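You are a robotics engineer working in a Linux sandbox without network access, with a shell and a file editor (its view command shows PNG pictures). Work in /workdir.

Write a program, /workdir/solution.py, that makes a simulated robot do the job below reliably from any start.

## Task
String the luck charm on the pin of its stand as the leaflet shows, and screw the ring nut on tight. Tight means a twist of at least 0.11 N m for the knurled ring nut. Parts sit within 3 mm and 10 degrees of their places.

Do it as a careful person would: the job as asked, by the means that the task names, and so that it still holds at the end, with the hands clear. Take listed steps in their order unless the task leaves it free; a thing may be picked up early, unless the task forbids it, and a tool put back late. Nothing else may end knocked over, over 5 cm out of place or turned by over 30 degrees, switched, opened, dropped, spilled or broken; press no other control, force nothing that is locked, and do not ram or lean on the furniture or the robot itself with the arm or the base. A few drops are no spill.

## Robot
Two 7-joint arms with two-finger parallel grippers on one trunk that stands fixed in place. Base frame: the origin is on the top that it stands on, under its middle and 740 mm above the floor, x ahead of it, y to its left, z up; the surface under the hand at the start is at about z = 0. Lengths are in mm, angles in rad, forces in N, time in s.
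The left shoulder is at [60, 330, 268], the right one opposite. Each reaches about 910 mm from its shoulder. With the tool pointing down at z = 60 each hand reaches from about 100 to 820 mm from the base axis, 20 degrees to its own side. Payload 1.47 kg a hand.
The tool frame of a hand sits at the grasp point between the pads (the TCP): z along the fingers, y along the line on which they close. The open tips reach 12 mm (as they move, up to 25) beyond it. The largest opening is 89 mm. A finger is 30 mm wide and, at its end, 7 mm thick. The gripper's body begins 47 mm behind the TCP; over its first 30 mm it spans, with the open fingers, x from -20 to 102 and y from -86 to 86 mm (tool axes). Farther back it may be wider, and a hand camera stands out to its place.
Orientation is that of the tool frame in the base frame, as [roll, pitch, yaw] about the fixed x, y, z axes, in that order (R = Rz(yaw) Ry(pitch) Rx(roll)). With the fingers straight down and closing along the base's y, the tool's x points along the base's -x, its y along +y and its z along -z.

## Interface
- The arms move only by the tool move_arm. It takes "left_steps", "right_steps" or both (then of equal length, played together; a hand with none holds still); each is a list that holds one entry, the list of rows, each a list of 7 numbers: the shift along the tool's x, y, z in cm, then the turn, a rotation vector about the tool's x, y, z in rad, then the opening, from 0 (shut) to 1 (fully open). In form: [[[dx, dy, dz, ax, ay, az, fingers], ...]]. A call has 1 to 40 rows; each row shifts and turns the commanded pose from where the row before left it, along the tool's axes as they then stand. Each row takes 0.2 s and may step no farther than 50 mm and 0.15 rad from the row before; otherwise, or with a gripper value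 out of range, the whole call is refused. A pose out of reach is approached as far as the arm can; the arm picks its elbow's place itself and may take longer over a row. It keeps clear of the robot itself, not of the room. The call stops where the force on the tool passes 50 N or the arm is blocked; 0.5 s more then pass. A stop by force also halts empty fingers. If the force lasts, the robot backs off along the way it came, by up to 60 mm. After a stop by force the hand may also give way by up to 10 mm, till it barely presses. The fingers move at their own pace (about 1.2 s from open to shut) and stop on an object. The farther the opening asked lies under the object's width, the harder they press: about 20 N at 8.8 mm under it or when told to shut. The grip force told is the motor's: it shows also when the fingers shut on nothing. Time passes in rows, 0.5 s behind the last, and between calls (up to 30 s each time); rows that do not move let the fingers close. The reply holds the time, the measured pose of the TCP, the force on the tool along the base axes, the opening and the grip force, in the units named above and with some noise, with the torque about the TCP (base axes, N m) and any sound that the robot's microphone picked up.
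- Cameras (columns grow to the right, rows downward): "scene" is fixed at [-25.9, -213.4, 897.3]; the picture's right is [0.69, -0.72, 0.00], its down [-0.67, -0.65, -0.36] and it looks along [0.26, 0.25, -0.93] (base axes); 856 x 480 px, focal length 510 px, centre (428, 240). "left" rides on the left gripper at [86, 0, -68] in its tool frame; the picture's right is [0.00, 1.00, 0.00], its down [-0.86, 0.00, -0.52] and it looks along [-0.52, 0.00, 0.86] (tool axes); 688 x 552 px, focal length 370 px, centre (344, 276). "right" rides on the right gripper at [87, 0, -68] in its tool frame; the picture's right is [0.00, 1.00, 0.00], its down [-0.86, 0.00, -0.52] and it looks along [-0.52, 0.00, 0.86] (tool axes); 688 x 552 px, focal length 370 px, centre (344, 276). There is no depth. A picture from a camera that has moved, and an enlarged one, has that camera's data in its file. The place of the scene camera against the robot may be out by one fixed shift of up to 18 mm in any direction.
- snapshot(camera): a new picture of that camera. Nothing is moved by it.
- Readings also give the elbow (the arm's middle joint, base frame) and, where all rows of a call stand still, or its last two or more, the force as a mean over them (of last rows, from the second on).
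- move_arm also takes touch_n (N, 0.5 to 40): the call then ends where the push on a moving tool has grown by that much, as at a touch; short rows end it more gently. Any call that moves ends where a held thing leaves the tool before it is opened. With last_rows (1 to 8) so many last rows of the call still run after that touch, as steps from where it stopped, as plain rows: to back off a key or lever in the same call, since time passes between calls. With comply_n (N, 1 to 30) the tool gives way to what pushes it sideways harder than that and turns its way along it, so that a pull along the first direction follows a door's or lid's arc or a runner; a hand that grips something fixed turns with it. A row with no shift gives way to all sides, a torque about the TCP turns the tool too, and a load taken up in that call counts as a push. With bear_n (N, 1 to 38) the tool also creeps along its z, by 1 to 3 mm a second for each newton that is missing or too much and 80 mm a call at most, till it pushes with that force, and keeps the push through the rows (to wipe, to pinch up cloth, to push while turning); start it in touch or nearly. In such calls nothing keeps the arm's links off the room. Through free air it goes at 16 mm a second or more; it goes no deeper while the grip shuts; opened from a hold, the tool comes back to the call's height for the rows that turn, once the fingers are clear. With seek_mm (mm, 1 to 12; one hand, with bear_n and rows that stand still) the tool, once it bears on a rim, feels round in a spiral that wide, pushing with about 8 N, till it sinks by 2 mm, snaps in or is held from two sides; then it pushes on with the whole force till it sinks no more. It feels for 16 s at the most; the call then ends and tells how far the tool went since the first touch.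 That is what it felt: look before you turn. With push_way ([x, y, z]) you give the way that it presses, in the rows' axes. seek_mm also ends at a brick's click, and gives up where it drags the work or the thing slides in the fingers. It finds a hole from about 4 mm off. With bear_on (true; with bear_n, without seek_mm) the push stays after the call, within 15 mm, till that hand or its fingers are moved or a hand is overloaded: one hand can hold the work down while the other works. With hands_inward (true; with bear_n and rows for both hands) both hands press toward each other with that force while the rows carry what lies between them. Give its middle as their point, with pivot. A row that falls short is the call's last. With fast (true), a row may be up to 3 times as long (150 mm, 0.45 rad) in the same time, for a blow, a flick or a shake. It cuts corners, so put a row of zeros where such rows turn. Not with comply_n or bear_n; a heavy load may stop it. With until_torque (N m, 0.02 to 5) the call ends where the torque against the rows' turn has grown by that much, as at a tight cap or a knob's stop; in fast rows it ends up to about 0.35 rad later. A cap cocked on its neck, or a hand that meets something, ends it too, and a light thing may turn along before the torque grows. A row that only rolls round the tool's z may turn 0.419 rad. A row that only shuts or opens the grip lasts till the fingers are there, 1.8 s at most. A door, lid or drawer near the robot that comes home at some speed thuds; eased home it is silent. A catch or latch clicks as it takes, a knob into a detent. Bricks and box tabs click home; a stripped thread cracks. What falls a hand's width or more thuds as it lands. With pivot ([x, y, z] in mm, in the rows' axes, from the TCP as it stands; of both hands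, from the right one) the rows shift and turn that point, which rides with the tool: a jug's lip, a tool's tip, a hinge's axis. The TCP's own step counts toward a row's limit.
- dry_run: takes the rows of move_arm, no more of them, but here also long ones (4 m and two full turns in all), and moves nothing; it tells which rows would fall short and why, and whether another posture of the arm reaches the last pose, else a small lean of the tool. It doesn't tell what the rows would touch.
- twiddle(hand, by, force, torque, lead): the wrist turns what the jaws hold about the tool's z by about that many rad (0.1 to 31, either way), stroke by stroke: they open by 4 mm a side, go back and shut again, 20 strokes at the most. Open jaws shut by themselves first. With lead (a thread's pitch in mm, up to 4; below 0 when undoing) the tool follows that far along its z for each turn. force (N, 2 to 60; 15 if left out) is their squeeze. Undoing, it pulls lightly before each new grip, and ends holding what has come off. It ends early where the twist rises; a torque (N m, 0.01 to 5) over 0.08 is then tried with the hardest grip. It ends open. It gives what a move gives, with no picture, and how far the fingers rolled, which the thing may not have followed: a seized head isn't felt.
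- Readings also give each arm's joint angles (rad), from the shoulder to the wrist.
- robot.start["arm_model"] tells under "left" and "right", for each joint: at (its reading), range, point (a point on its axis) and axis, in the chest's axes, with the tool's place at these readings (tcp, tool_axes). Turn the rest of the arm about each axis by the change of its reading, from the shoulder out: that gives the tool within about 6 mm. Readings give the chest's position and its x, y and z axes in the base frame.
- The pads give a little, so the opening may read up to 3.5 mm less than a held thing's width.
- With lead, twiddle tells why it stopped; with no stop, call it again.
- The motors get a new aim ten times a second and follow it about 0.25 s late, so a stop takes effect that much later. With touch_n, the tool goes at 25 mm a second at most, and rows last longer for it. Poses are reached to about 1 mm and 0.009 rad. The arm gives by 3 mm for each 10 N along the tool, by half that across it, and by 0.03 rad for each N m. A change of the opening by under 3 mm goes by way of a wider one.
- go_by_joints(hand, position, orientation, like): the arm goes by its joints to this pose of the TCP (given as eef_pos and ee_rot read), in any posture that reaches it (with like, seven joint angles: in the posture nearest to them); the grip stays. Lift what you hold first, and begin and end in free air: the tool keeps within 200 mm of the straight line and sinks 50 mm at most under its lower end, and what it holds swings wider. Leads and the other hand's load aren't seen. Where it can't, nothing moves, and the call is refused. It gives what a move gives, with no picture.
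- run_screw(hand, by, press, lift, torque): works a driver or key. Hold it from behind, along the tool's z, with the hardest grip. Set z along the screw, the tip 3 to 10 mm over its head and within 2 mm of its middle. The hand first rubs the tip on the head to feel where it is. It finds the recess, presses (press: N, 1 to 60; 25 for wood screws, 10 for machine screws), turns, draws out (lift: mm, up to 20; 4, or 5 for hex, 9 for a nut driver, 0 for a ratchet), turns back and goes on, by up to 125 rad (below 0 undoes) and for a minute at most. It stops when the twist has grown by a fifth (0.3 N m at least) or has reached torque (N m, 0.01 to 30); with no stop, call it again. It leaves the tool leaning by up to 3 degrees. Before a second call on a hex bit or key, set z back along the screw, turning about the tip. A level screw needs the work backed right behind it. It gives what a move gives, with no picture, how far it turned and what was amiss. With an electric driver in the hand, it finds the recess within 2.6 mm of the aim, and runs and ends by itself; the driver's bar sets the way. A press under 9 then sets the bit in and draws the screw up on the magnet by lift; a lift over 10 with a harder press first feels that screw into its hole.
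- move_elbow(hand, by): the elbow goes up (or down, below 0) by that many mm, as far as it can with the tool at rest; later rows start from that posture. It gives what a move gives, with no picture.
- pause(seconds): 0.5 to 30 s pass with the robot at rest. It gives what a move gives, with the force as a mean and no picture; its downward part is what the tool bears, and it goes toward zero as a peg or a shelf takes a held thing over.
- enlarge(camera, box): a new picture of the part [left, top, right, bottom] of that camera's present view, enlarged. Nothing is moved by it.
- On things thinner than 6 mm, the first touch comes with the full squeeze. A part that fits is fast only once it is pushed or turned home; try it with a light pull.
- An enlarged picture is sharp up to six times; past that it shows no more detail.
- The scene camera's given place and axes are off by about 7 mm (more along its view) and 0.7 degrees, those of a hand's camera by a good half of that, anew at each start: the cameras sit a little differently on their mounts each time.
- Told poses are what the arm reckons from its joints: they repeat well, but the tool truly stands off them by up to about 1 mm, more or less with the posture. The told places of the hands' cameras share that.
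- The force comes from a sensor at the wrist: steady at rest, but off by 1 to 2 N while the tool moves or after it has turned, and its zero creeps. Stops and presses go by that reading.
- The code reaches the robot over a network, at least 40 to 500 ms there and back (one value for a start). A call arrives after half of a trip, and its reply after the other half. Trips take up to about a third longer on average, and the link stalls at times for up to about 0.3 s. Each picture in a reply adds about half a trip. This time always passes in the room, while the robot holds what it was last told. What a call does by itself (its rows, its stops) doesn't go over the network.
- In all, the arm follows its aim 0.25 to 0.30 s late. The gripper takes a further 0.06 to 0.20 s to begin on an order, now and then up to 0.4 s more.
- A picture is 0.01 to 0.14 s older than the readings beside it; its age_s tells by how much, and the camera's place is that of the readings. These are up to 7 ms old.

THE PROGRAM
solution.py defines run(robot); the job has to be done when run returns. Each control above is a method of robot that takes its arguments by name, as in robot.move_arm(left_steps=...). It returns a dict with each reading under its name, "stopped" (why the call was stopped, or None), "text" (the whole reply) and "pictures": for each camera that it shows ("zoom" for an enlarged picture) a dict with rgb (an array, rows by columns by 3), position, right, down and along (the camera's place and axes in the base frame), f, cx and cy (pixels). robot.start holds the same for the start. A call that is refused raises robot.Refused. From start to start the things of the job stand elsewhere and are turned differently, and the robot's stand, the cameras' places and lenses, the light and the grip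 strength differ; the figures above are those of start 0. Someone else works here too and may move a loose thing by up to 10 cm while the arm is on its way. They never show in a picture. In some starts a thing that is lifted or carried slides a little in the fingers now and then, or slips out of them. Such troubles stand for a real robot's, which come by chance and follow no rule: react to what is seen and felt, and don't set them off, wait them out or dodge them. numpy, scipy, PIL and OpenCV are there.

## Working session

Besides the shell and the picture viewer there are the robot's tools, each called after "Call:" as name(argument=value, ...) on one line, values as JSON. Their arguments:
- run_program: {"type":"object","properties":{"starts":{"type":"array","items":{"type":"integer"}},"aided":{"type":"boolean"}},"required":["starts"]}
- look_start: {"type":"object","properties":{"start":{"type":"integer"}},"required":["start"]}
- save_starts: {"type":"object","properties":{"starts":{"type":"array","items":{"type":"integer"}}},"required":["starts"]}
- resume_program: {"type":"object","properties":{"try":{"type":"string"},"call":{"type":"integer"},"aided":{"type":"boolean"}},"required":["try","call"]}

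Start 0 reads:
clock: 0.0
left_eef_pos: [381.0, 90.3, 352.0]
left_ee_rot: [3.142, 0.0, -3.14]
left_ft_force: [0.0, 0.0, 0.0]
left_wrist_torque: [0.0, 0.0, 0.0]
left_width: 88.7
left_grip_force: 0.0
left_joint angles: [0.838, -0.265, -0.168, 1.958, -0.044, 1.445, -2.457]
left_elbow: [48.0, 356.0, 564.1]
right_eef_pos: [397.1, -238.0, 273.9]
right_ee_rot: [-3.14, 0.0, -3.142]
right_ft_force: [0.0, 0.0, 0.0]
right_wrist_torque: [0.0, 0.0, 0.0]
right_width: 88.7
right_grip_force: 0.1
right_joint angles: [1.316, -0.7, -0.812, 2.302, -0.496, 1.389, -2.409]
right_elbow: [56.1, -495.0, 515.0]
chest position: [-0.2, -0.1, 268.0]
chest axes: [[1.0, 0.0004, 0.0], [-0.0004, 1.0, 0.0], [0.0, 0.0, 1.0]]
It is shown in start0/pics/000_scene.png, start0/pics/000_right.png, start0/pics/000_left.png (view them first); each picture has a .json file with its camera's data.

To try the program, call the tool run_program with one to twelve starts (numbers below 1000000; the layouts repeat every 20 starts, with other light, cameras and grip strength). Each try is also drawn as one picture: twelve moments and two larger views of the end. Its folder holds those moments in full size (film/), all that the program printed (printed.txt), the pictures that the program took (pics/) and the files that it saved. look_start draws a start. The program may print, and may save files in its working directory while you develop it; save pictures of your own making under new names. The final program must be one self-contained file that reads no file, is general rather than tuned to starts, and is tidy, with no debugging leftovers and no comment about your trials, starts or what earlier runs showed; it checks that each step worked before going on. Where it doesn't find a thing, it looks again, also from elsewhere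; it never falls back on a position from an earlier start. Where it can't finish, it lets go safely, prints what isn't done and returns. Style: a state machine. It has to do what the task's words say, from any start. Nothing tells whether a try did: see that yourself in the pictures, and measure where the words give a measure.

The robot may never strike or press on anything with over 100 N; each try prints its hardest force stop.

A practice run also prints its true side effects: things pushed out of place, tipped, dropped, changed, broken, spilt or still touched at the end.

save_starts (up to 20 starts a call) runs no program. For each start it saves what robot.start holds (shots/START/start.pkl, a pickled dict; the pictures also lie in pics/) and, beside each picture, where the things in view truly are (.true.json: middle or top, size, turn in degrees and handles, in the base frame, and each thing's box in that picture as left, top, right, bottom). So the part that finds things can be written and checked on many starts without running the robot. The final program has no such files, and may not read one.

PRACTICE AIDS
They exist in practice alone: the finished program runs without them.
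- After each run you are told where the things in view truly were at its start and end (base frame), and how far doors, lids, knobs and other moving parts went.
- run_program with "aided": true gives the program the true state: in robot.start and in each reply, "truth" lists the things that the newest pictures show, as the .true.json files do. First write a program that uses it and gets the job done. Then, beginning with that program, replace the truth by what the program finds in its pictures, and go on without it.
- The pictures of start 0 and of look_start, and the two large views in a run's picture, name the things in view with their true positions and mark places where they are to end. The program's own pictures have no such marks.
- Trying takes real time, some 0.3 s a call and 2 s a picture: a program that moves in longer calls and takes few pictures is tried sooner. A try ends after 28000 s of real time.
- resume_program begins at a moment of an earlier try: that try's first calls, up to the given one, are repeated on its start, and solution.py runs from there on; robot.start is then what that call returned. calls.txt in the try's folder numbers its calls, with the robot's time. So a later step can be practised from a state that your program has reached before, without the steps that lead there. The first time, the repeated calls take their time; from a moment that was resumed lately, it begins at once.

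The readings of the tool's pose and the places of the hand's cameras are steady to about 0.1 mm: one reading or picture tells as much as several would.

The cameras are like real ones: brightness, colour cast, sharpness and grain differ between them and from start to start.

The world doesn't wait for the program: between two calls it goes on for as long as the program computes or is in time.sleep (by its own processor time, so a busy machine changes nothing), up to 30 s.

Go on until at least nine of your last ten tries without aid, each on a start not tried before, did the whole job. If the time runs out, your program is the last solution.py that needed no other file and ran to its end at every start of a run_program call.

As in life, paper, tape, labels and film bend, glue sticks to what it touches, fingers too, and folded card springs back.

```bash
cd /workdir; ls -laR . | head -50; cat start0/pics/*.json; nproc; free -g; python3 -c "import cv2,scipy,numpy;print(cv2.__version__,scipy.__version__,numpy.__version__)"
```

```text
.:
total 16
drwxr-xr-x  4 agent agent 4096 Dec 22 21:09 .
drwxr-xr-x 22 root  root  4096 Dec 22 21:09 ..
drwxr-xr-x  2 agent agent 4096 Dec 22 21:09 pics
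drwxr-xr-x  3 agent agent 4096 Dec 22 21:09 start0

./pics:
total 8
drwxr-xr-x 2 agent agent 4096 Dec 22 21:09 .
drwxr-xr-x 4 agent agent 4096 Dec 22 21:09 ..

./start0:
total 12
drwxr-xr-x 3 agent agent 4096 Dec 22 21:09 .
drwxr-xr-x 4 agent agent 4096 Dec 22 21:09 ..
drwxr-xr-x 2 agent agent 4096 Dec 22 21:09 pics

./start0/pics:
total 1604
drwxr-xr-x 2 agent agent   4096 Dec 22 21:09 .
drwxr-xr-x 3 agent agent   4096 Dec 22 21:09 ..
-rw-r--r-- 1 agent agent    192 Jan  1  1970 000_left.json
-rw-r--r-- 1 agent agent 527742 Jan  1  1970 000_left.png
-rw-r--r-- 1 agent agent    195 Jan  1  1970 000_right.json
-rw-r--r-- 1 agent agent 477321 Jan  1  1970 000_right.png
-rw-r--r-- 1 agent agent    195 Jan  1  1970 000_scene.json
-rw-r--r-- 1 agent agent 613095 Jan  1  1970 000_scene.png
{"position": [293.6, 90.5, 419.4], "right": [-0.0027, 1.0, -0.0002], "down": [0.8557, 0.0024, 0.5174], "along": [0.5174, 0.0013, -0.8557], "f": 369.6, "cx": 344.0, "cy": 276.0, "age_s": 0.038}{"position": [309.0, -238.8, 341.6], "right": [-0.0018, 1.0, -0.0013], "down": [0.8553, 0.0023, 0.5182], "along": [0.5182, -0.0001, -0.8553], "f": 369.6, "cx": 344.0, "cy": 276.0, "age_s": 0.025}{"position": [-25.9, -213.4, 897.3], "right": [0.6948, -0.7193, 0.0], "down": [-0.6699, -0.6471, -0.3641], "along": [0.2619, 0.253, -0.9313], "f": 509.6, "cx": 428.0, "cy": 240.0, "age_s": 0.073}2
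               total        used        free      shared  buff/cache   available
Mem:               3           0           3           0           0           3
Swap:              0           0           0
4.12.0 1.16.1 2.3.5
```

View /workdir/start0/pics/000_scene.png

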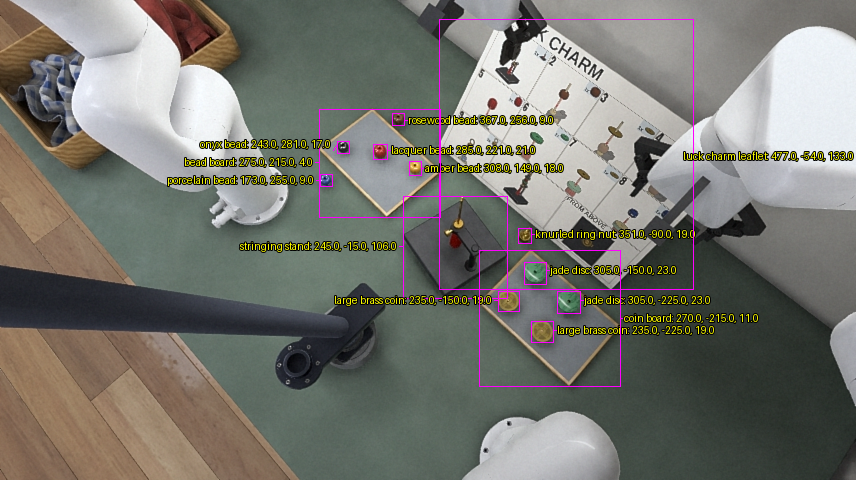

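View /workdir/start0/pics/000_right.png

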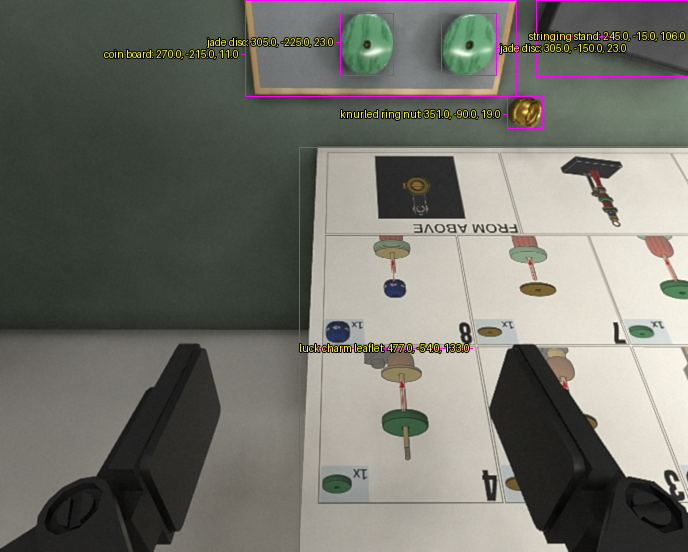

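View /workdir/start0/pics/000_left.png

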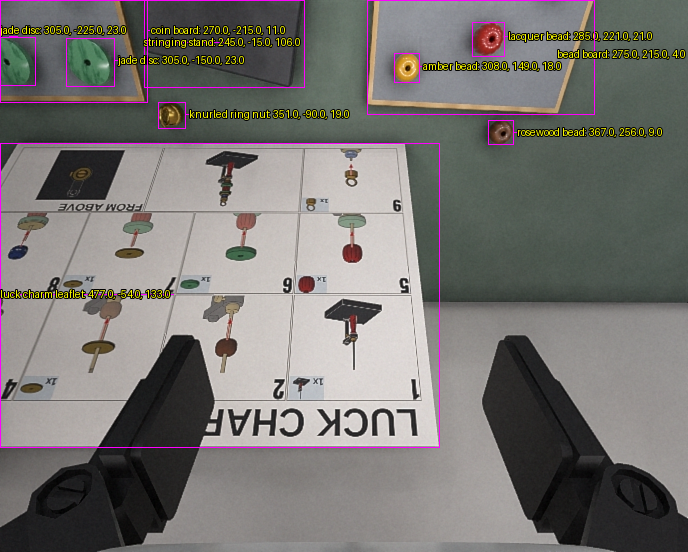

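Call:
save_starts(starts=[0,1,2,3,4,5,6,7,8,9,10,11,12,13,14,15,16,17,18,19])

```text
shots/0: start.pkl, pics/000_scene.true.json, pics/000_right.true.json, pics/000_left.true.json
shots/1: start.pkl, pics/000_scene.true.json, pics/000_right.true.json, pics/000_left.true.json
shots/2: start.pkl, pics/000_scene.true.json, pics/000_right.true.json, pics/000_left.true.json
shots/3: start.pkl, pics/000_scene.true.json, pics/000_right.true.json, pics/000_left.true.json
shots/4: start.pkl, pics/000_scene.true.json, pics/000_right.true.json, pics/000_left.true.json
shots/5: start.pkl, pics/000_scene.true.json, pics/000_right.true.json, pics/000_left.true.json
shots/6: start.pkl, pics/000_scene.true.json, pics/000_right.true.json, pics/000_left.true.json
shots/7: start.pkl, pics/000_scene.true.json, pics/000_right.true.json, pics/000_left.true.json
shots/8: start.pkl, pics/000_scene.true.json, pics/000_right.true.json, pics/000_left.true.json
shots/9: start.pkl, pics/000_scene.true.json, pics/000_right.true.json, pics/000_left.true.json
shots/10: start.pkl, pics/000_scene.true.json, pics/000_right.true.json, pics/000_left.true.json
shots/11: start.pkl, pics/000_scene.true.json, pics/000_right.true.json, pics/000_left.true.json
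shots/12: start.pkl, pics/000_scene.true.json, pics/000_right.true.json, pics/000_left.true.json
shots/13: start.pkl, pics/000_scene.true.json, pics/000_right.true.json, pics/000_left.true.json
shots/14: start.pkl, pics/000_scene.true.json, pics/000_right.true.json, pics/000_left.true.json
shots/15: start.pkl, pics/000_scene.true.json, pics/000_right.true.json, pics/000_left.true.json
shots/16: start.pkl, pics/000_scene.true.json, pics/000_right.true.json, pics/000_left.true.json
shots/17: start.pkl, pics/000_scene.true.json, pics/000_right.true.json, pics/000_left.true.json
shots/18: start.pkl, pics/000_scene.true.json, pics/000_right.true.json, pics/000_left.true.json
shots/19: start.pkl, pics/000_scene.true.json, pics/000_right.true.json, pics/000_left.true.json
```

```bash
cd /workdir; ls -R shots/0; cat shots/0/pics/000_scene.true.json; echo; python3 -c "
import pickle
d=pickle.load(open('shots/0/start.pkl','rb'))
for k,v in d.items():
    if k=='pictures':
        for c,p in v.items(): print(c,{a:(b if a!='rgb' else b.shape) for a,b in p.items()})
    else: print(k,':',v)
"
```

```text
shots/0:
pics
start.pkl

shots/0/pics:
000_left.json
000_left.png
000_left.true.json
000_right.json
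000_right.png
000_right.true.json
000_scene.json
000_scene.png
000_scene.true.json
{"time_s": 0.0, "things": [{"name": "stringing stand", "centre": [245.0, -15.0, 106.0], "size": [135.0, 135.0, 212.0], "yaw": 168.0, "tilt": 0, "foot_top_z": [0.0, 212.0], "box": [403, 196, 507, 298]}, {"name": "rosewood bead", "centre": [367.0, 256.0, 9.0], "size": [24.0, 24.0, 18.0], "yaw": -83.0, "tilt": 0, "foot_top_z": [0.0, 18.0], "box": [392, 113, 404, 125]}, {"name": "large brass coin", "centre": [235.0, -150.0, 19.0], "size": [36.0, 36.0, 2.0], "yaw": -90.0, "tilt": 0, "foot_top_z": [18.0, 21.0], "box": [498, 291, 519, 311]}, {"name": "jade disc", "centre": [305.0, -150.0, 23.0], "size": [39.0, 39.0, 9.0], "yaw": -90.0, "tilt": 0, "foot_top_z": [18.0, 27.0], "box": [524, 262, 546, 284]}, {"name": "lacquer bead", "centre": [285.0, 221.0, 21.0], "size": [26.0, 26.0, 26.0], "yaw": 12.0, "tilt": 0, "foot_top_z": [8.0, 34.0], "box": [373, 144, 387, 159]}, {"name": "jade disc", "centre": [305.0, -225.0, 23.0], "size": [39.0, 39.0, 9.0], "yaw": -90.0, "tilt": 0, "foot_top_z": [18.0, 27.0], "box": [557, 291, 580, 313]}, {"name": "large brass coin", "centre": [235.0, -225.0, 19.0], "size": [36.0, 36.0, 2.0], "yaw": -90.0, "tilt": 0, "foot_top_z": [18.0, 21.0], "box": [531, 321, 553, 342]}, {"name": "porcelain bead", "centre": [173.0, 255.0, 9.0], "size": [22.0, 22.0, 17.0], "yaw": 151.0, "tilt": 0, "foot_top_z": [0.0, 17.0], "box": [320, 174, 332, 186]}, {"name": "knurled ring nut", "centre": [351.0, -90.0, 19.0], "size": [22.0, 22.0, 38.0], "yaw": 176.0, "tilt": 0, "foot_top_z": [0.0, 38.0], "box": [518, 228, 531, 243]}, {"name": "luck charm leaflet", "centre": [477.0, -54.0, 133.0], "size": [420.0, 193.0, 265.0], "yaw": -90.0, "tilt": 0, "foot_top_z": [0.0, 265.0], "box": [439, 19, 693,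 289]}, {"name": "coin board", "centre": [270.0, -215.0, 11.0], "size": [200.0, 140.0, 22.0], "yaw": -90.0, "tilt": 0, "foot_top_z": [0.0, 22.0], "box": [479, 250, 620, 386]}, {"name": "amber bead", "centre": [308.0, 149.0, 18.0], "size": [24.0, 24.0, 20.0], "yaw": -92.0, "tilt": 0, "foot_top_z": [8.0, 28.0], "box": [409, 161, 421, 175]}, {"name": "bead board", "centre": [275.0, 215.0, 4.0], "size": [200.0, 140.0, 8.0], "yaw": -92.0, "tilt": 0, "foot_top_z": [0.0, 8.0], "box": [319, 109, 440, 217]}, {"name": "onyx bead", "centre": [243.0, 281.0, 17.0], "size": [22.0, 22.0, 17.0], "yaw": -92.0, "tilt": 0, "foot_top_z": [8.0, 25.0], "box": [337, 141, 349, 153]}]}
stopped : None
text : clock: 0.0
left_eef_pos: [381.0, 90.3, 352.0]
left_ee_rot: [3.142, 0.0, -3.14]
left_ft_force: [0.0, 0.0, 0.0]
left_wrist_torque: [0.0, 0.0, 0.0]
left_width: 88.7
left_grip_force: 0.0
left_joint angles: [0.838, -0.265, -0.168, 1.958, -0.044, 1.445, -2.457]
left_elbow: [48.0, 356.0, 564.1]
right_eef_pos: [397.1, -238.0, 273.9]
right_ee_rot: [-3.14, 0.0, -3.142]
right_ft_force: [0.0, 0.0, 0.0]
right_wrist_torque: [0.0, 0.0, 0.0]
right_width: 88.7
right_grip_force: 0.1
right_joint angles: [1.316, -0.7, -0.812, 2.302, -0.496, 1.389, -2.409]
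right_elbow: [56.1, -495.0, 515.0]
chest position: [-0.2, -0.1, 268.0]
chest axes: [[1.0, 0.0004, 0.0], [-0.0004, 1.0, 0.0], [0.0, 0.0, 1.0]]
clock : 0.0
left_eef_pos : [381.0, 90.3, 352.0]
left_ee_rot : [3.142, 0.0, -3.14]
left_ft_force : [0.0, 0.0, 0.0]
left_wrist_torque : [0.0, 0.0, 0.0]
left_width : 88.7
left_grip_force : 0.0
left_joint angles : [0.838, -0.265, -0.168, 1.958, -0.044, 1.445, -2.457]
left_elbow : [48.0, 356.0, 564.1]
right_eef_pos : [397.1, -238.0, 273.9]
right_ee_rot : [-3.14, 0.0, -3.142]
right_ft_force : [0.0, 0.0, 0.0]
right_wrist_torque : [0.0, 0.0, 0.0]
right_width : 88.7
right_grip_force : 0.1
right_joint angles : [1.316, -0.7, -0.812, 2.302, -0.496, 1.389, -2.409]
right_elbow : [56.1, -495.0, 515.0]
chest position : [-0.2, -0.1, 268.0]
chest axes : [[1.0, 0.0004, 0.0], [-0.0004, 1.0, 0.0], [0.0, 0.0, 1.0]]
scene {'position': array([ -25.9, -213.4,  897.3]), 'right': array([ 0.6948, -0.7193,  0.    ]), 'down': array([-0.6699, -0.6471, -0.3641]), 'along': array([ 0.2619,  0.253 , -0.9313]), 'f': 509.6, 'cx': 428.0, 'cy': 240.0, 'age_s': 0.073, 'rgb': (480, 856, 3)}
right {'position': array([ 309. , -238.8,  341.6]), 'right': array([-0.0018,  1.    , -0.0013]), 'down': array([0.8553, 0.0023, 0.5182]), 'along': array([ 5.182e-01, -1.000e-04, -8.553e-01]), 'f': 369.6, 'cx': 344.0, 'cy': 276.0, 'age_s': 0.025, 'rgb': (552, 688, 3)}
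left {'position': array([293.6,  90.5, 419.4]), 'right': array([-2.7e-03,  1.0e+00, -2.0e-04]), 'down': array([0.8557, 0.0024, 0.5174]), 'along': array([ 0.5174,  0.0013, -0.8557]), 'f': 369.6, 'cx': 344.0, 'cy': 276.0, 'age_s': 0.038, 'rgb': (552, 688, 3)}
arm_model : {'left': {'at': [0.83811, -0.26494, -0.16703, 1.95756, -0.04346, 1.44566, -2.4583], 'range': [[-3.05433, 3.05433], [-2.02458, 2.05949], [-3.05433, 3.05433], [-0.05236, 3.15905], [-3.05433, 3.05433], [-1.65806, 3.10669], [-3.05433, 3.05433]], 'point': [[60.0, 330.0, 0.0], [60.0, 330.0, 0.0], [8.7, 387.0, 282.8], [48.6, 355.7, 296.4], [322.0, 138.0, 330.4], [322.0, 138.0, 330.4], [381.0, 90.1, 233.4]], 'axis': [[0.0, 0.0, -1.0], [0.7434, 0.6689, 0.0], [0.1751, -0.1946, -0.9651], [0.6256, 0.7789, -0.0436], [-0.7701, 0.6255, 0.1249], [0.6304, 0.7762, -0.0004], [0.0003, 0.0003, 1.0]], 'slides': [False, False, False, False, False, False, False], 'tcp': [380.9, 90.0, 83.6], 'tool_axes': [[-1.0, -0.0012, 0.0003], [-0.0012, 1.0, -0.0003], [-0.0003, -0.0003, -1.0]]}, 'right': {'at': [1.31545, -0.69953, -0.8121, 2.30174, -0.49585, 1.38928, -2.40786], 'range': [[-3.05433, 3.05433], [-2.02458, 2.05949], [-3.05433, 3.05433], [-0.05236, 3.15905], [-3.05433, 3.05433], [-1.65806, 3.10669], [-3.05433, 3.05433]], 'point': [[60.0, -330.0, 0.0], [60.0, -330.0, 0.0], [12.3, -512.5, 224.2], [56.2, -495.4, 247.5], [340.2, -288.9, 252.6], [340.2, -288.9, 252.6], [396.6, -238.1, 155.5]], 'axis': [[0.0, 0.0, 1.0], [-0.9676, 0.2526, 0.0], [-0.1626, -0.6229, 0.7652], [-0.5254, 0.7111, 0.4672], [0.7304, 0.6586, -0.181], [-0.6698, 0.7426, -0.0009], [0.0002, -0.001, -1.0]], 'slides': [False, False, False, False, False, False, False], 'tcp': [396.7, -238.2, 5.7], 'tool_axes': [[-1.0, -0.0002, -0.0002], [-0.0002, 1.0, -0.001], [0.0002, -0.001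, -1.0]]}}
```

```bash
cd /workdir; mkdir -p v; python3 -c "
import pickle,numpy as np
from PIL import Image
for g in range(5):
    ims=[pickle.load(open(f'shots/{s}/start.pkl','rb'))['pictures']['scene']['rgb'] for s in range(g*4,g*4+4)]
    Image.fromarray(np.vstack([np.hstack(ims[:2]),np.hstack(ims[2:])])).save(f'v/scene{g}.png')
"
```

```text
(no output)
```

View /workdir/v/scene0.png

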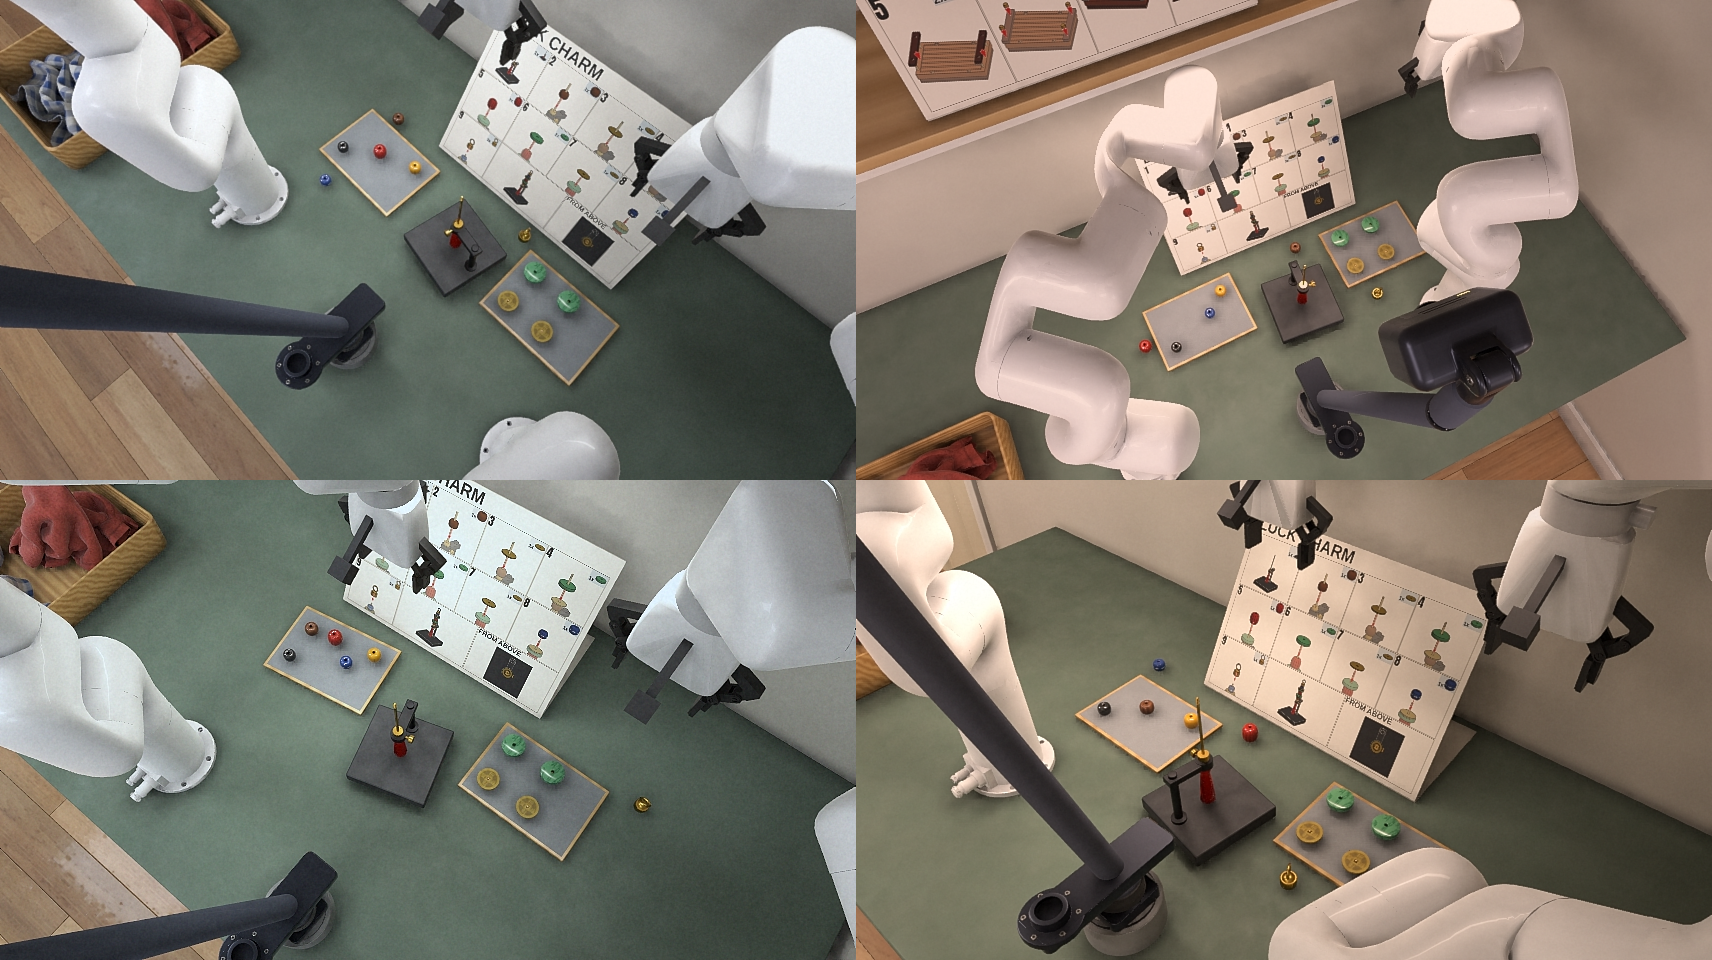

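View /workdir/v/scene1.png

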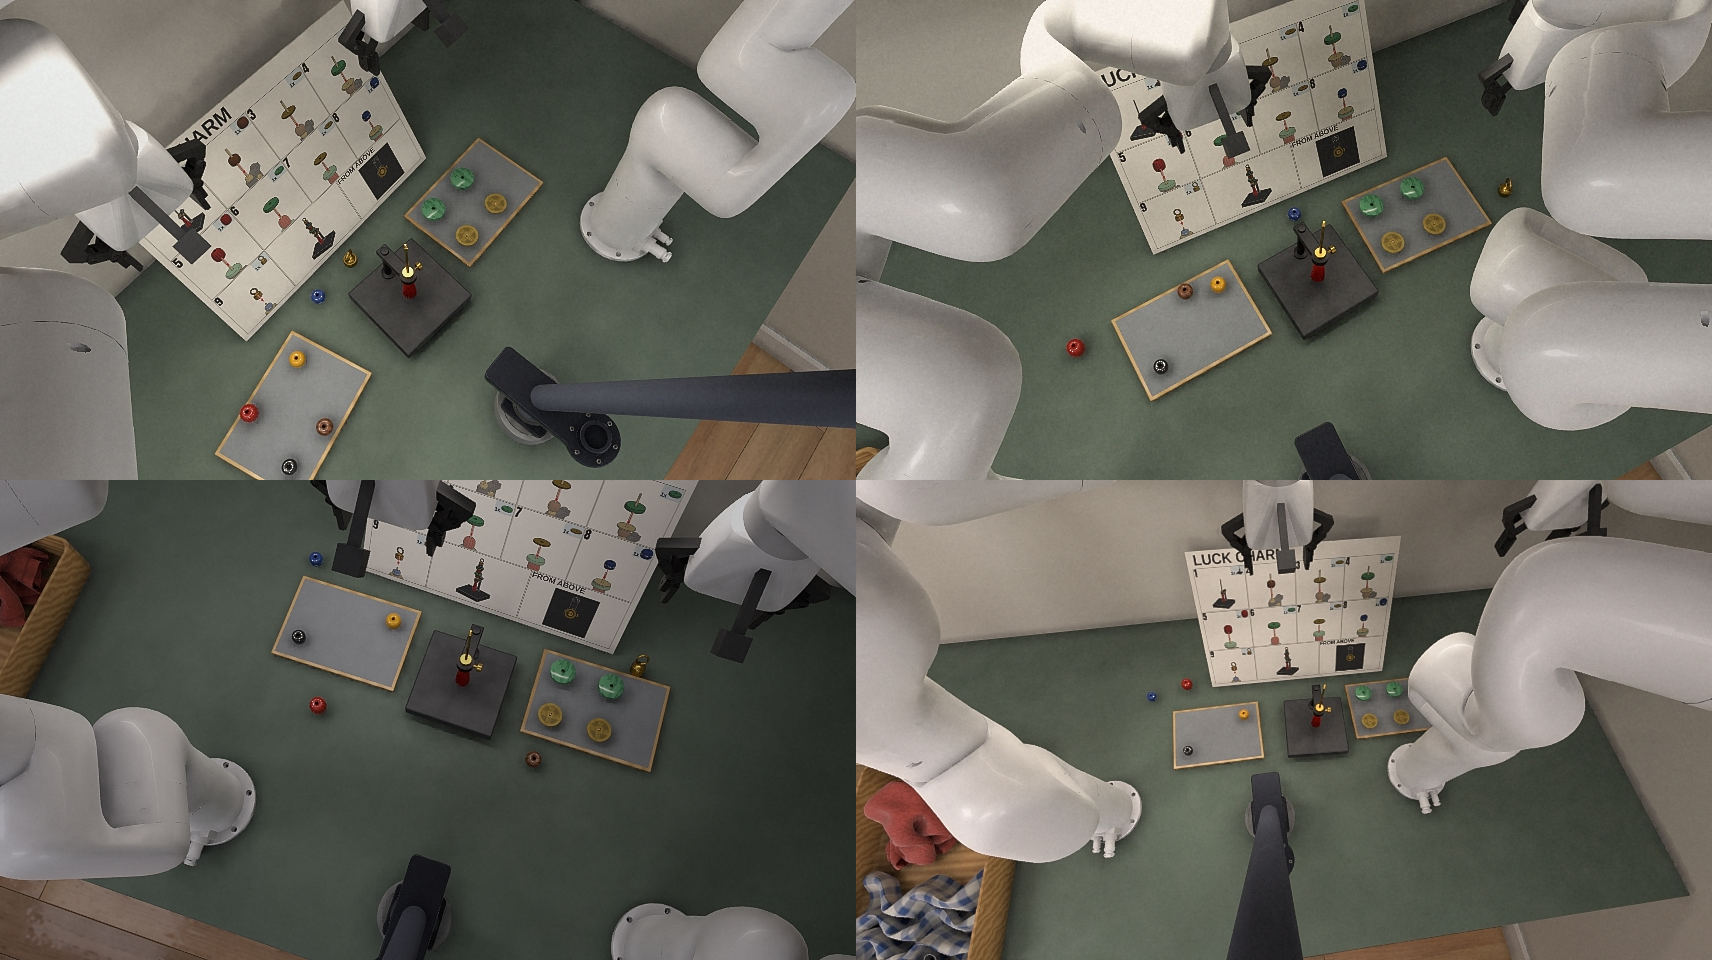

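```bash
cd /workdir; cat > tr.py <<'E'
import json,pickle
def truth(s):
    out={}
    for c in ['scene','left','right']:
        for t in json.load(open(f'shots/{s}/pics/000_{c}.true.json'))['things']:
            out[(t['name'],tuple(t['centre']))]=t
    return list(out.values())
def start(s): return pickle.load(open(f'shots/{s}/start.pkl','rb'))
E
python3 -c "
from tr import *
for s in range(20):
    d=start(s)
    print('---',s,d['left_eef_pos'],d['right_eef_pos'],d['pictures']['scene']['position'])
    print('; '.join('%s %s %s y%d%s'%(t['name'].replace(' bead','B').replace('luck charm ','').replace('knurled ring ','').replace('stringing ','').replace(' brass',''),','.join('%d'%x for x in t['centre']),'x'.join('%d'%x for x in t['size'][1:]),t['yaw'],' TILT' if t['tilt'] else '') for t in truth(s)))
"
```

```text
--- 0 [381.0, 90.3, 352.0] [397.1, -238.0, 273.9] [ -25.9 -213.4  897.3]
stand 245,-15,106 135x212 y168; rosewoodB 367,256,9 24x18 y-83; large coin 235,-150,19 36x2 y-90; jade disc 305,-150,23 39x9 y-90; lacquerB 285,221,21 26x26 y12; jade disc 305,-225,23 39x9 y-90; large coin 235,-225,19 36x2 y-90; porcelainB 173,255,9 22x17 y151; nut 351,-90,19 22x38 y176; leaflet 477,-54,133 193x265 y-90; coin board 270,-215,11 140x22 y-90; amberB 308,149,18 24x20 y-92; bead board 275,215,4 140x8 y-92; onyxB 243,281,17 22x17 y-92
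--- 1 [389.4, 40.8, 301.2] [441.1, -456.2, 262.9] [-201.4  175.1 1312.7]
stand 210,-61,106 135x212 y-95; rosewoodB 332,-105,9 24x18 y30; large coin 235,-200,19 36x2 y-90; jade disc 305,-200,23 39x9 y-90; lacquerB 264,266,13 26x26 y-35; jade disc 305,-275,23 39x9 y-90; large coin 235,-275,19 36x2 y-90; porcelainB 272,121,17 22x17 y-115; nut 162,-214,19 22x38 y-85; leaflet 474,-68,133 193x265 y-91; amberB 307,82,18 24x20 y-89; bead board 270,146,4 140x8 y-89; coin board 270,-265,11 140x22 y-90; onyxB 234,210,17 22x17 y-89
--- 2 [434.8, 158.4, 256.2] [441.3, -223.3, 353.0] [  19.8 -213.9  976.7]
stand 283,37,106 135x212 y-74; rosewoodB 371,311,17 24x18 y-154; large coin 335,-100,19 36x2 y-90; jade disc 405,-100,23 39x9 y-90; lacquerB 382,264,21 26x26 y-97; jade disc 405,-175,23 39x9 y-90; large coin 335,-175,19 36x2 y-90; porcelainB 358,218,17 22x17 y-173; nut 451,-316,19 22x38 y81; leaflet 565,109,133 193x265 y-87; amberB 398,188,18 24x20 y-81; bead board 353,247,4 140x8 y-81; onyxB 308,306,17 22x17 y-81; coin board 370,-165,11 140x22 y-90
--- 3 [445.3, 127.5, 274.5] [367.4, -281.3, 319.0] [-230.1 -422.4  727.9]
stand 184,38,106 135x212 y80; rosewoodB 270,262,17 24x18 y-88; large coin 235,-100,19 36x2 y-90; jade disc 305,-100,23 39x9 y-90; lacquerB 335,95,13 26x26 y-131; jade disc 305,-175,23 39x9 y-90; large coin 235,-175,19 36x2 y-90; porcelainB 367,340,9 22x17 y147; nut 165,-121,19 22x38 y29; leaflet 480,35,133 193x265 y-90; amberB 292,181,18 24x20 y-91; bead board 258,247,4 140x8 y-91; coin board 270,-165,11 140x22 y-90; onyxB 224,312,17 22x17 y-91
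--- 4 [432.6, 165.8, 294.5] [416.4, -202.0, 286.9] [ 21.2 198.2 903.8]
stand 239,-16,106 135x212 y-96; rosewoodB 204,208,17 24x18 y-104; large coin 235,-150,19 36x2 y-90; jade disc 305,-150,23 39x9 y-90; lacquerB 297,263,21 26x26 y-119; jade disc 305,-225,23 39x9 y-90; large coin 235,-225,19 36x2 y-90; porcelainB 349,75,9 22x17 y36; nut 353,-2,19 22x38 y-69; leaflet 480,-15,133 193x265 y-90; amberB 301,165,18 24x20 y-77; coin board 270,-215,11 140x22 y-90; bead board 253,221,4 140x8 y-77; onyxB 204,277,17 22x17 y-77
--- 5 [461.6, -40.1, 231.1] [324.8, -428.7, 252.5] [-33.5  82.9 957.4]
stand 281,-116,106 135x212 y-84; rosewoodB 349,73,17 24x18 y74; large coin 285,-250,19 36x2 y-90; jade disc 355,-250,23 39x9 y-90; lacquerB 338,250,13 26x26 y165; jade disc 355,-325,23 39x9 y-90; large coin 285,-325,19 36x2 y-90; porcelainB 401,-135,9 22x17 y-41; nut 293,-467,19 22x38 y163; leaflet 530,-115,133 193x265 y-90; amberB 337,24,18 24x20 y-85; coin board 320,-315,11 140x22 y-90; bead board 297,86,4 140x8 y-85; onyxB 257,148,17 22x17 y-85
--- 6 [364.1, 145.2, 358.4] [414.5, -205.1, 311.4] [ 14.8 -14.3 974.6]
stand 341,40,106 135x212 y-91; rosewoodB 264,-95,9 24x18 y-38; large coin 335,-100,19 36x2 y-90; jade disc 405,-100,23 39x9 y-90; lacquerB 241,234,13 26x26 y-103; jade disc 405,-175,23 39x9 y-90; large coin 335,-175,19 36x2 y-90; porcelainB 473,326,9 22x17 y143; nut 456,-209,21 22x38 y-78 TILT; coin board 370,-165,11 140x22 y-90; amberB 405,170,18 24x20 y-90; leaflet 569,39,133 193x265 y-92; bead board 370,235,4 140x8 y-90; onyxB 335,300,17 22x17 y-90
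--- 7 [386.0, -67.0, 307.6] [378.5, -517.2, 301.9] [-92.8  -9.6 759.5]
stand 189,-124,106 135x212 y-93; large coin 185,-250,19 36x2 y-90; jade disc 255,-250,23 39x9 y-90; lacquerB 337,164,13 26x26 y123; jade disc 255,-325,23 39x9 y-90; large coin 185,-325,19 36x2 y-90; porcelainB 317,248,9 22x17 y-9; nut 272,-403,27 22x38 y141; leaflet 419,-108,133 193x265 y-91; amberB 238,34,18 24x20 y-90; bead board 203,99,4 140x8 y-90; coin board 220,-315,11 140x22 y-90; onyxB 168,164,17 22x17 y-90
--- 8 [386.9, 60.9, 294.7] [407.7, -345.0, 266.5] [-47.8 -31.8 951.8]
stand 336,-79,106 135x212 y89; rosewoodB 152,-187,9 24x18 y93; large coin 291,-201,19 36x2 y-88; jade disc 361,-199,23 39x9 y-88; lacquerB 399,270,13 26x26 y-165; jade disc 363,-274,23 39x9 y-88; large coin 293,-276,19 36x2 y-88; porcelainB 210,-95,9 22x17 y-31; nut 224,-238,19 22x38 y1; leaflet 520,-56,133 193x265 y-89; amberB 361,70,18 24x20 y-82; coin board 328,-265,11 140x22 y-88; bead board 317,130,4 140x8 y-82; onyxB 273,189,17 22x17 y-82
--- 9 [361.5, 335.0, 344.0] [379.6, -97.5, 329.8] [-45.1 319.2 984.9]
stand 226,188,106 135x212 y101; rosewoodB 167,457,9 24x18 y-132; large coin 235,50,19 36x2 y-90; jade disc 305,50,23 39x9 y-90; lacquerB 339,196,13 26x26 y94; jade disc 305,-25,23 39x9 y-90; large coin 235,-25,19 36x2 y-90; porcelainB 213,395,17 22x17 y-62; nut 360,-188,19 22x38 y-33; leaflet 476,194,133 193x265 y-89; amberB 317,335,18 24x20 y-89; coin board 270,-15,11 140x22 y-90; bead board 281,400,4 140x8 y-89; onyxB 245,464,17 22x17 y-89
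--- 10 [387.9, 53.3, 318.5] [423.5, -324.8, 283.3] [-121.7   15.  1025.1]
stand 152,-15,106 135x212 y18; rosewoodB 165,300,9 24x18 y19; large coin 185,-150,19 36x2 y-90; jade disc 255,-150,23 39x9 y-90; lacquerB 207,386,13 26x26 y40; jade disc 255,-225,23 39x9 y-90; large coin 185,-225,19 36x2 y-90; porcelainB 305,320,9 22x17 y79; nut 139,-203,19 22x38 y102; leaflet 415,-10,133 193x265 y-91; amberB 255,120,18 24x20 y-90; coin board 220,-215,11 140x22 y-90; bead board 220,185,4 140x8 y-90; onyxB 185,250,17 22x17 y-90
--- 11 [463.0, -9.8, 352.0] [357.6, -417.7, 317.8] [  4.3  72.1 977.2]
stand 289,-67,106 135x212 y173; rosewoodB 374,268,9 24x18 y-87; large coin 335,-200,19 36x2 y-90; jade disc 405,-200,23 39x9 y-90; lacquerB 435,149,21 26x26 y-94; jade disc 405,-275,23 39x9 y-90; large coin 335,-275,19 36x2 y-90; porcelainB 411,-89,9 22x17 y173; nut 320,-428,19 22x38 y146; leaflet 564,-80,133 193x265 y-89; amberB 405,70,18 24x20 y-90; coin board 370,-265,11 140x22 y-90; bead board 370,135,4 140x8 y-90; onyxB 335,200,17 22x17 y-90
--- 12 [386.3, 62.4, 308.3] [354.6, -298.1, 335.0] [-30.2   8.6 968.2]
stand 296,-56,106 135x212 y-95; rosewoodB 266,142,9 24x18 y-92; large coin 335,-200,19 36x2 y-90; jade disc 405,-200,23 39x9 y-90; lacquerB 410,274,13 26x26 y-74; jade disc 405,-275,23 39x9 y-90; large coin 335,-275,19 36x2 y-90; porcelainB 258,59,9 22x17 y-85; nut 356,-397,19 22x38 y20; amberB 405,70,18 24x20 y-90; leaflet 566,-48,133 193x265 y-87; bead board 370,135,4 140x8 y-90; onyxB 335,200,17 22x17 y-90; coin board 370,-265,11 140x22 y-90
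--- 13 [391.3, -20.5, 262.4] [402.7, -350.8, 264.7] [-329.   418.9  689.7]
stand 167,-71,106 135x212 y-85; rosewoodB 106,62,9 24x18 y-131; large coin 185,-200,19 36x2 y-90; jade disc 255,-200,23 39x9 y-90; jade disc 255,-275,23 39x9 y-90; large coin 185,-275,19 36x2 y-90; porcelainB 300,-86,9 22x17 y-90; nut 292,-129,19 22x38 y-55; leaflet 426,-53,133 193x265 y-89; amberB 256,79,18 24x20 y-94; coin board 220,-265,11 140x22 y-90; bead board 225,146,4 140x8 y-94
--- 14 [389.3, 41.5, 340.3] [216.6, -578.4, 272.4] [-275.6  352.3  830.1]
stand 172,-1,106 135x212 y-91; rosewoodB 126,136,9 24x18 y171; large coin 185,-150,19 36x2 y-90; jade disc 255,-150,23 39x9 y-90; lacquerB 344,273,13 26x26 y102; jade disc 255,-225,23 39x9 y-90; large coin 185,-225,19 36x2 y-90; nut 313,-258,19 22x38 y126; leaflet 418,-4,133 193x265 y-87; bead board 220,185,4 140x8 y-90
--- 15 [462.7, -22.8, 338.2] [356.1, -402.9, 361.4] [   7.1    4.7 1005.2]
stand 293,-63,106 135x212 y-88; rosewoodB 206,109,9 24x18 y176; large coin 285,-200,19 36x2 y-90; jade disc 355,-200,23 39x9 y-90; lacquerB 224,187,13 26x26 y67; jade disc 355,-275,23 39x9 y-90; large coin 285,-275,19 36x2 y-90; porcelainB 364,265,9 22x17 y-169 TILT; nut 226,-433,19 22x38 y-65; leaflet 518,-116,133 193x265 y-88; amberB 355,70,18 24x20 y-90; coin board 320,-265,11 140x22 y-90; bead board 320,135,4 140x8 y-90; onyxB 285,200,17 22x17 y-90
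--- 16 [478.8, 366.0, 263.0] [454.2, -89.9, 257.0] [-92.3  12.  760.2]
stand 173,79,106 135x212 y-81; rosewoodB 334,365,9 24x18 y-141; large coin 185,-50,19 36x2 y-90; jade disc 255,-50,23 39x9 y-90; jade disc 255,-125,23 39x9 y-90; large coin 185,-125,19 36x2 y-90; porcelainB 250,336,17 22x17 y-18; nut 180,-175,27 22x38 y111; leaflet 433,83,133 193x265 y-89; coin board 220,-115,11 140x22 y-90; amberB 255,220,18 24x20 y-90; bead board 220,285,4 140x8 y-90
--- 17 [418.0, 198.7, 296.0] [476.3, -133.0, 288.7] [ 85.7 674.  663.6]
stand 309,46,106 135x212 y-179; rosewoodB 256,-98,9 24x18 y-55; large coin 335,-100,19 36x2 y-90; jade disc 405,-100,23 39x9 y-90; lacquerB 501,320,13 26x26 y164; jade disc 405,-175,23 39x9 y-90; large coin 335,-175,19 36x2 y-90; porcelainB 251,197,9 22x17 y-175; nut 420,31,19 22x38 y87; leaflet 574,7,133 193x265 y-91; amberB 385,194,18 24x20 y-89; coin board 370,-165,11 140x22 y-90; bead board 349,259,4 140x8 y-89; onyxB 313,323,17 22x17 y-89
--- 18 [439.3, 146.9, 296.9] [411.5, -211.8, 261.3] [-225.1 -357.3  697.8]
stand 284,85,106 135x212 y-109; rosewoodB 135,146,9 24x18 y43; large coin 235,-50,19 36x2 y-90; jade disc 305,-50,23 39x9 y-90; lacquerB 351,224,13 26x26 y14; jade disc 305,-125,23 39x9 y-90; large coin 235,-125,19 36x2 y-90; porcelainB 380,387,9 22x17 y29; nut 307,-189,27 22x38 y46; leaflet 480,85,133 193x265 y-90; coin board 270,-115,11 140x22 y-90; amberB 293,249,18 24x20 y-88; bead board 256,313,4 140x8 y-88; onyxB 218,376,17 22x17 y-88
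--- 19 [388.1, 50.1, 320.2] [374.2, -272.5, 330.0] [-50.1   2.4 942.5]
stand 252,-13,106 135x212 y-12; rosewoodB 362,286,17 24x18 y17; large coin 335,-150,19 36x2 y-90; jade disc 405,-150,23 39x9 y-90; lacquerB 375,214,21 26x26 y96; jade disc 405,-225,23 39x9 y-90; large coin 335,-225,19 36x2 y-90; porcelainB 493,263,9 22x17 y90; nut 456,-213,19 22x38 y-116; leaflet 580,-15,133 193x265 y-90; amberB 408,150,18 24x20 y-85; coin board 370,-215,11 140x22 y-90; bead board 367,212,4 140x8 y-85; onyxB 326,273,17 22x17 y-85
```

```bash
cd /workdir; cat > leaf.py <<'E'
from tr import *
import numpy as np, cv2
from PIL import Image
def proj(p,P):
    d=P-p['position']; z=d@p['along']
    return np.stack([p['cx']+p['f']*(d@p['right'])/z,p['cy']+p['f']*(d@p['down'])/z],-1)
rows=[]
for s in range(20):
    d=start(s); t=[t for t in truth(s) if 'leaflet' in t['name']][0]
    a=np.radians(t['yaw']); u=np.array([np.cos(a),np.sin(a),0]); b=np.array([-np.sin(a),np.cos(a),0])
    c=np.array(t['centre'])
    foot=c-b*96; foot[2]=0
    up=b*np.cos(np.radians(56))+np.array([0,0,1])*np.sin(np.radians(56))
    U,V=np.meshgrid(np.arange(-215,215),np.arange(325,-5,-1))
    P=foot+U[...,None]*u+V[...,None]*up
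    q=proj(d['pictures']['scene'],P).astype(np.float32)
    rows.append(cv2.remap(d['pictures']['scene']['rgb'],q[...,0],q[...,1],cv2.INTER_LINEAR))
Image.fromarray(np.vstack([np.hstack(rows[i*4:i*4+4]) for i in range(5)])).save('v/leaf.png')
E
python3 leaf.py
```

```text
(no output)
```

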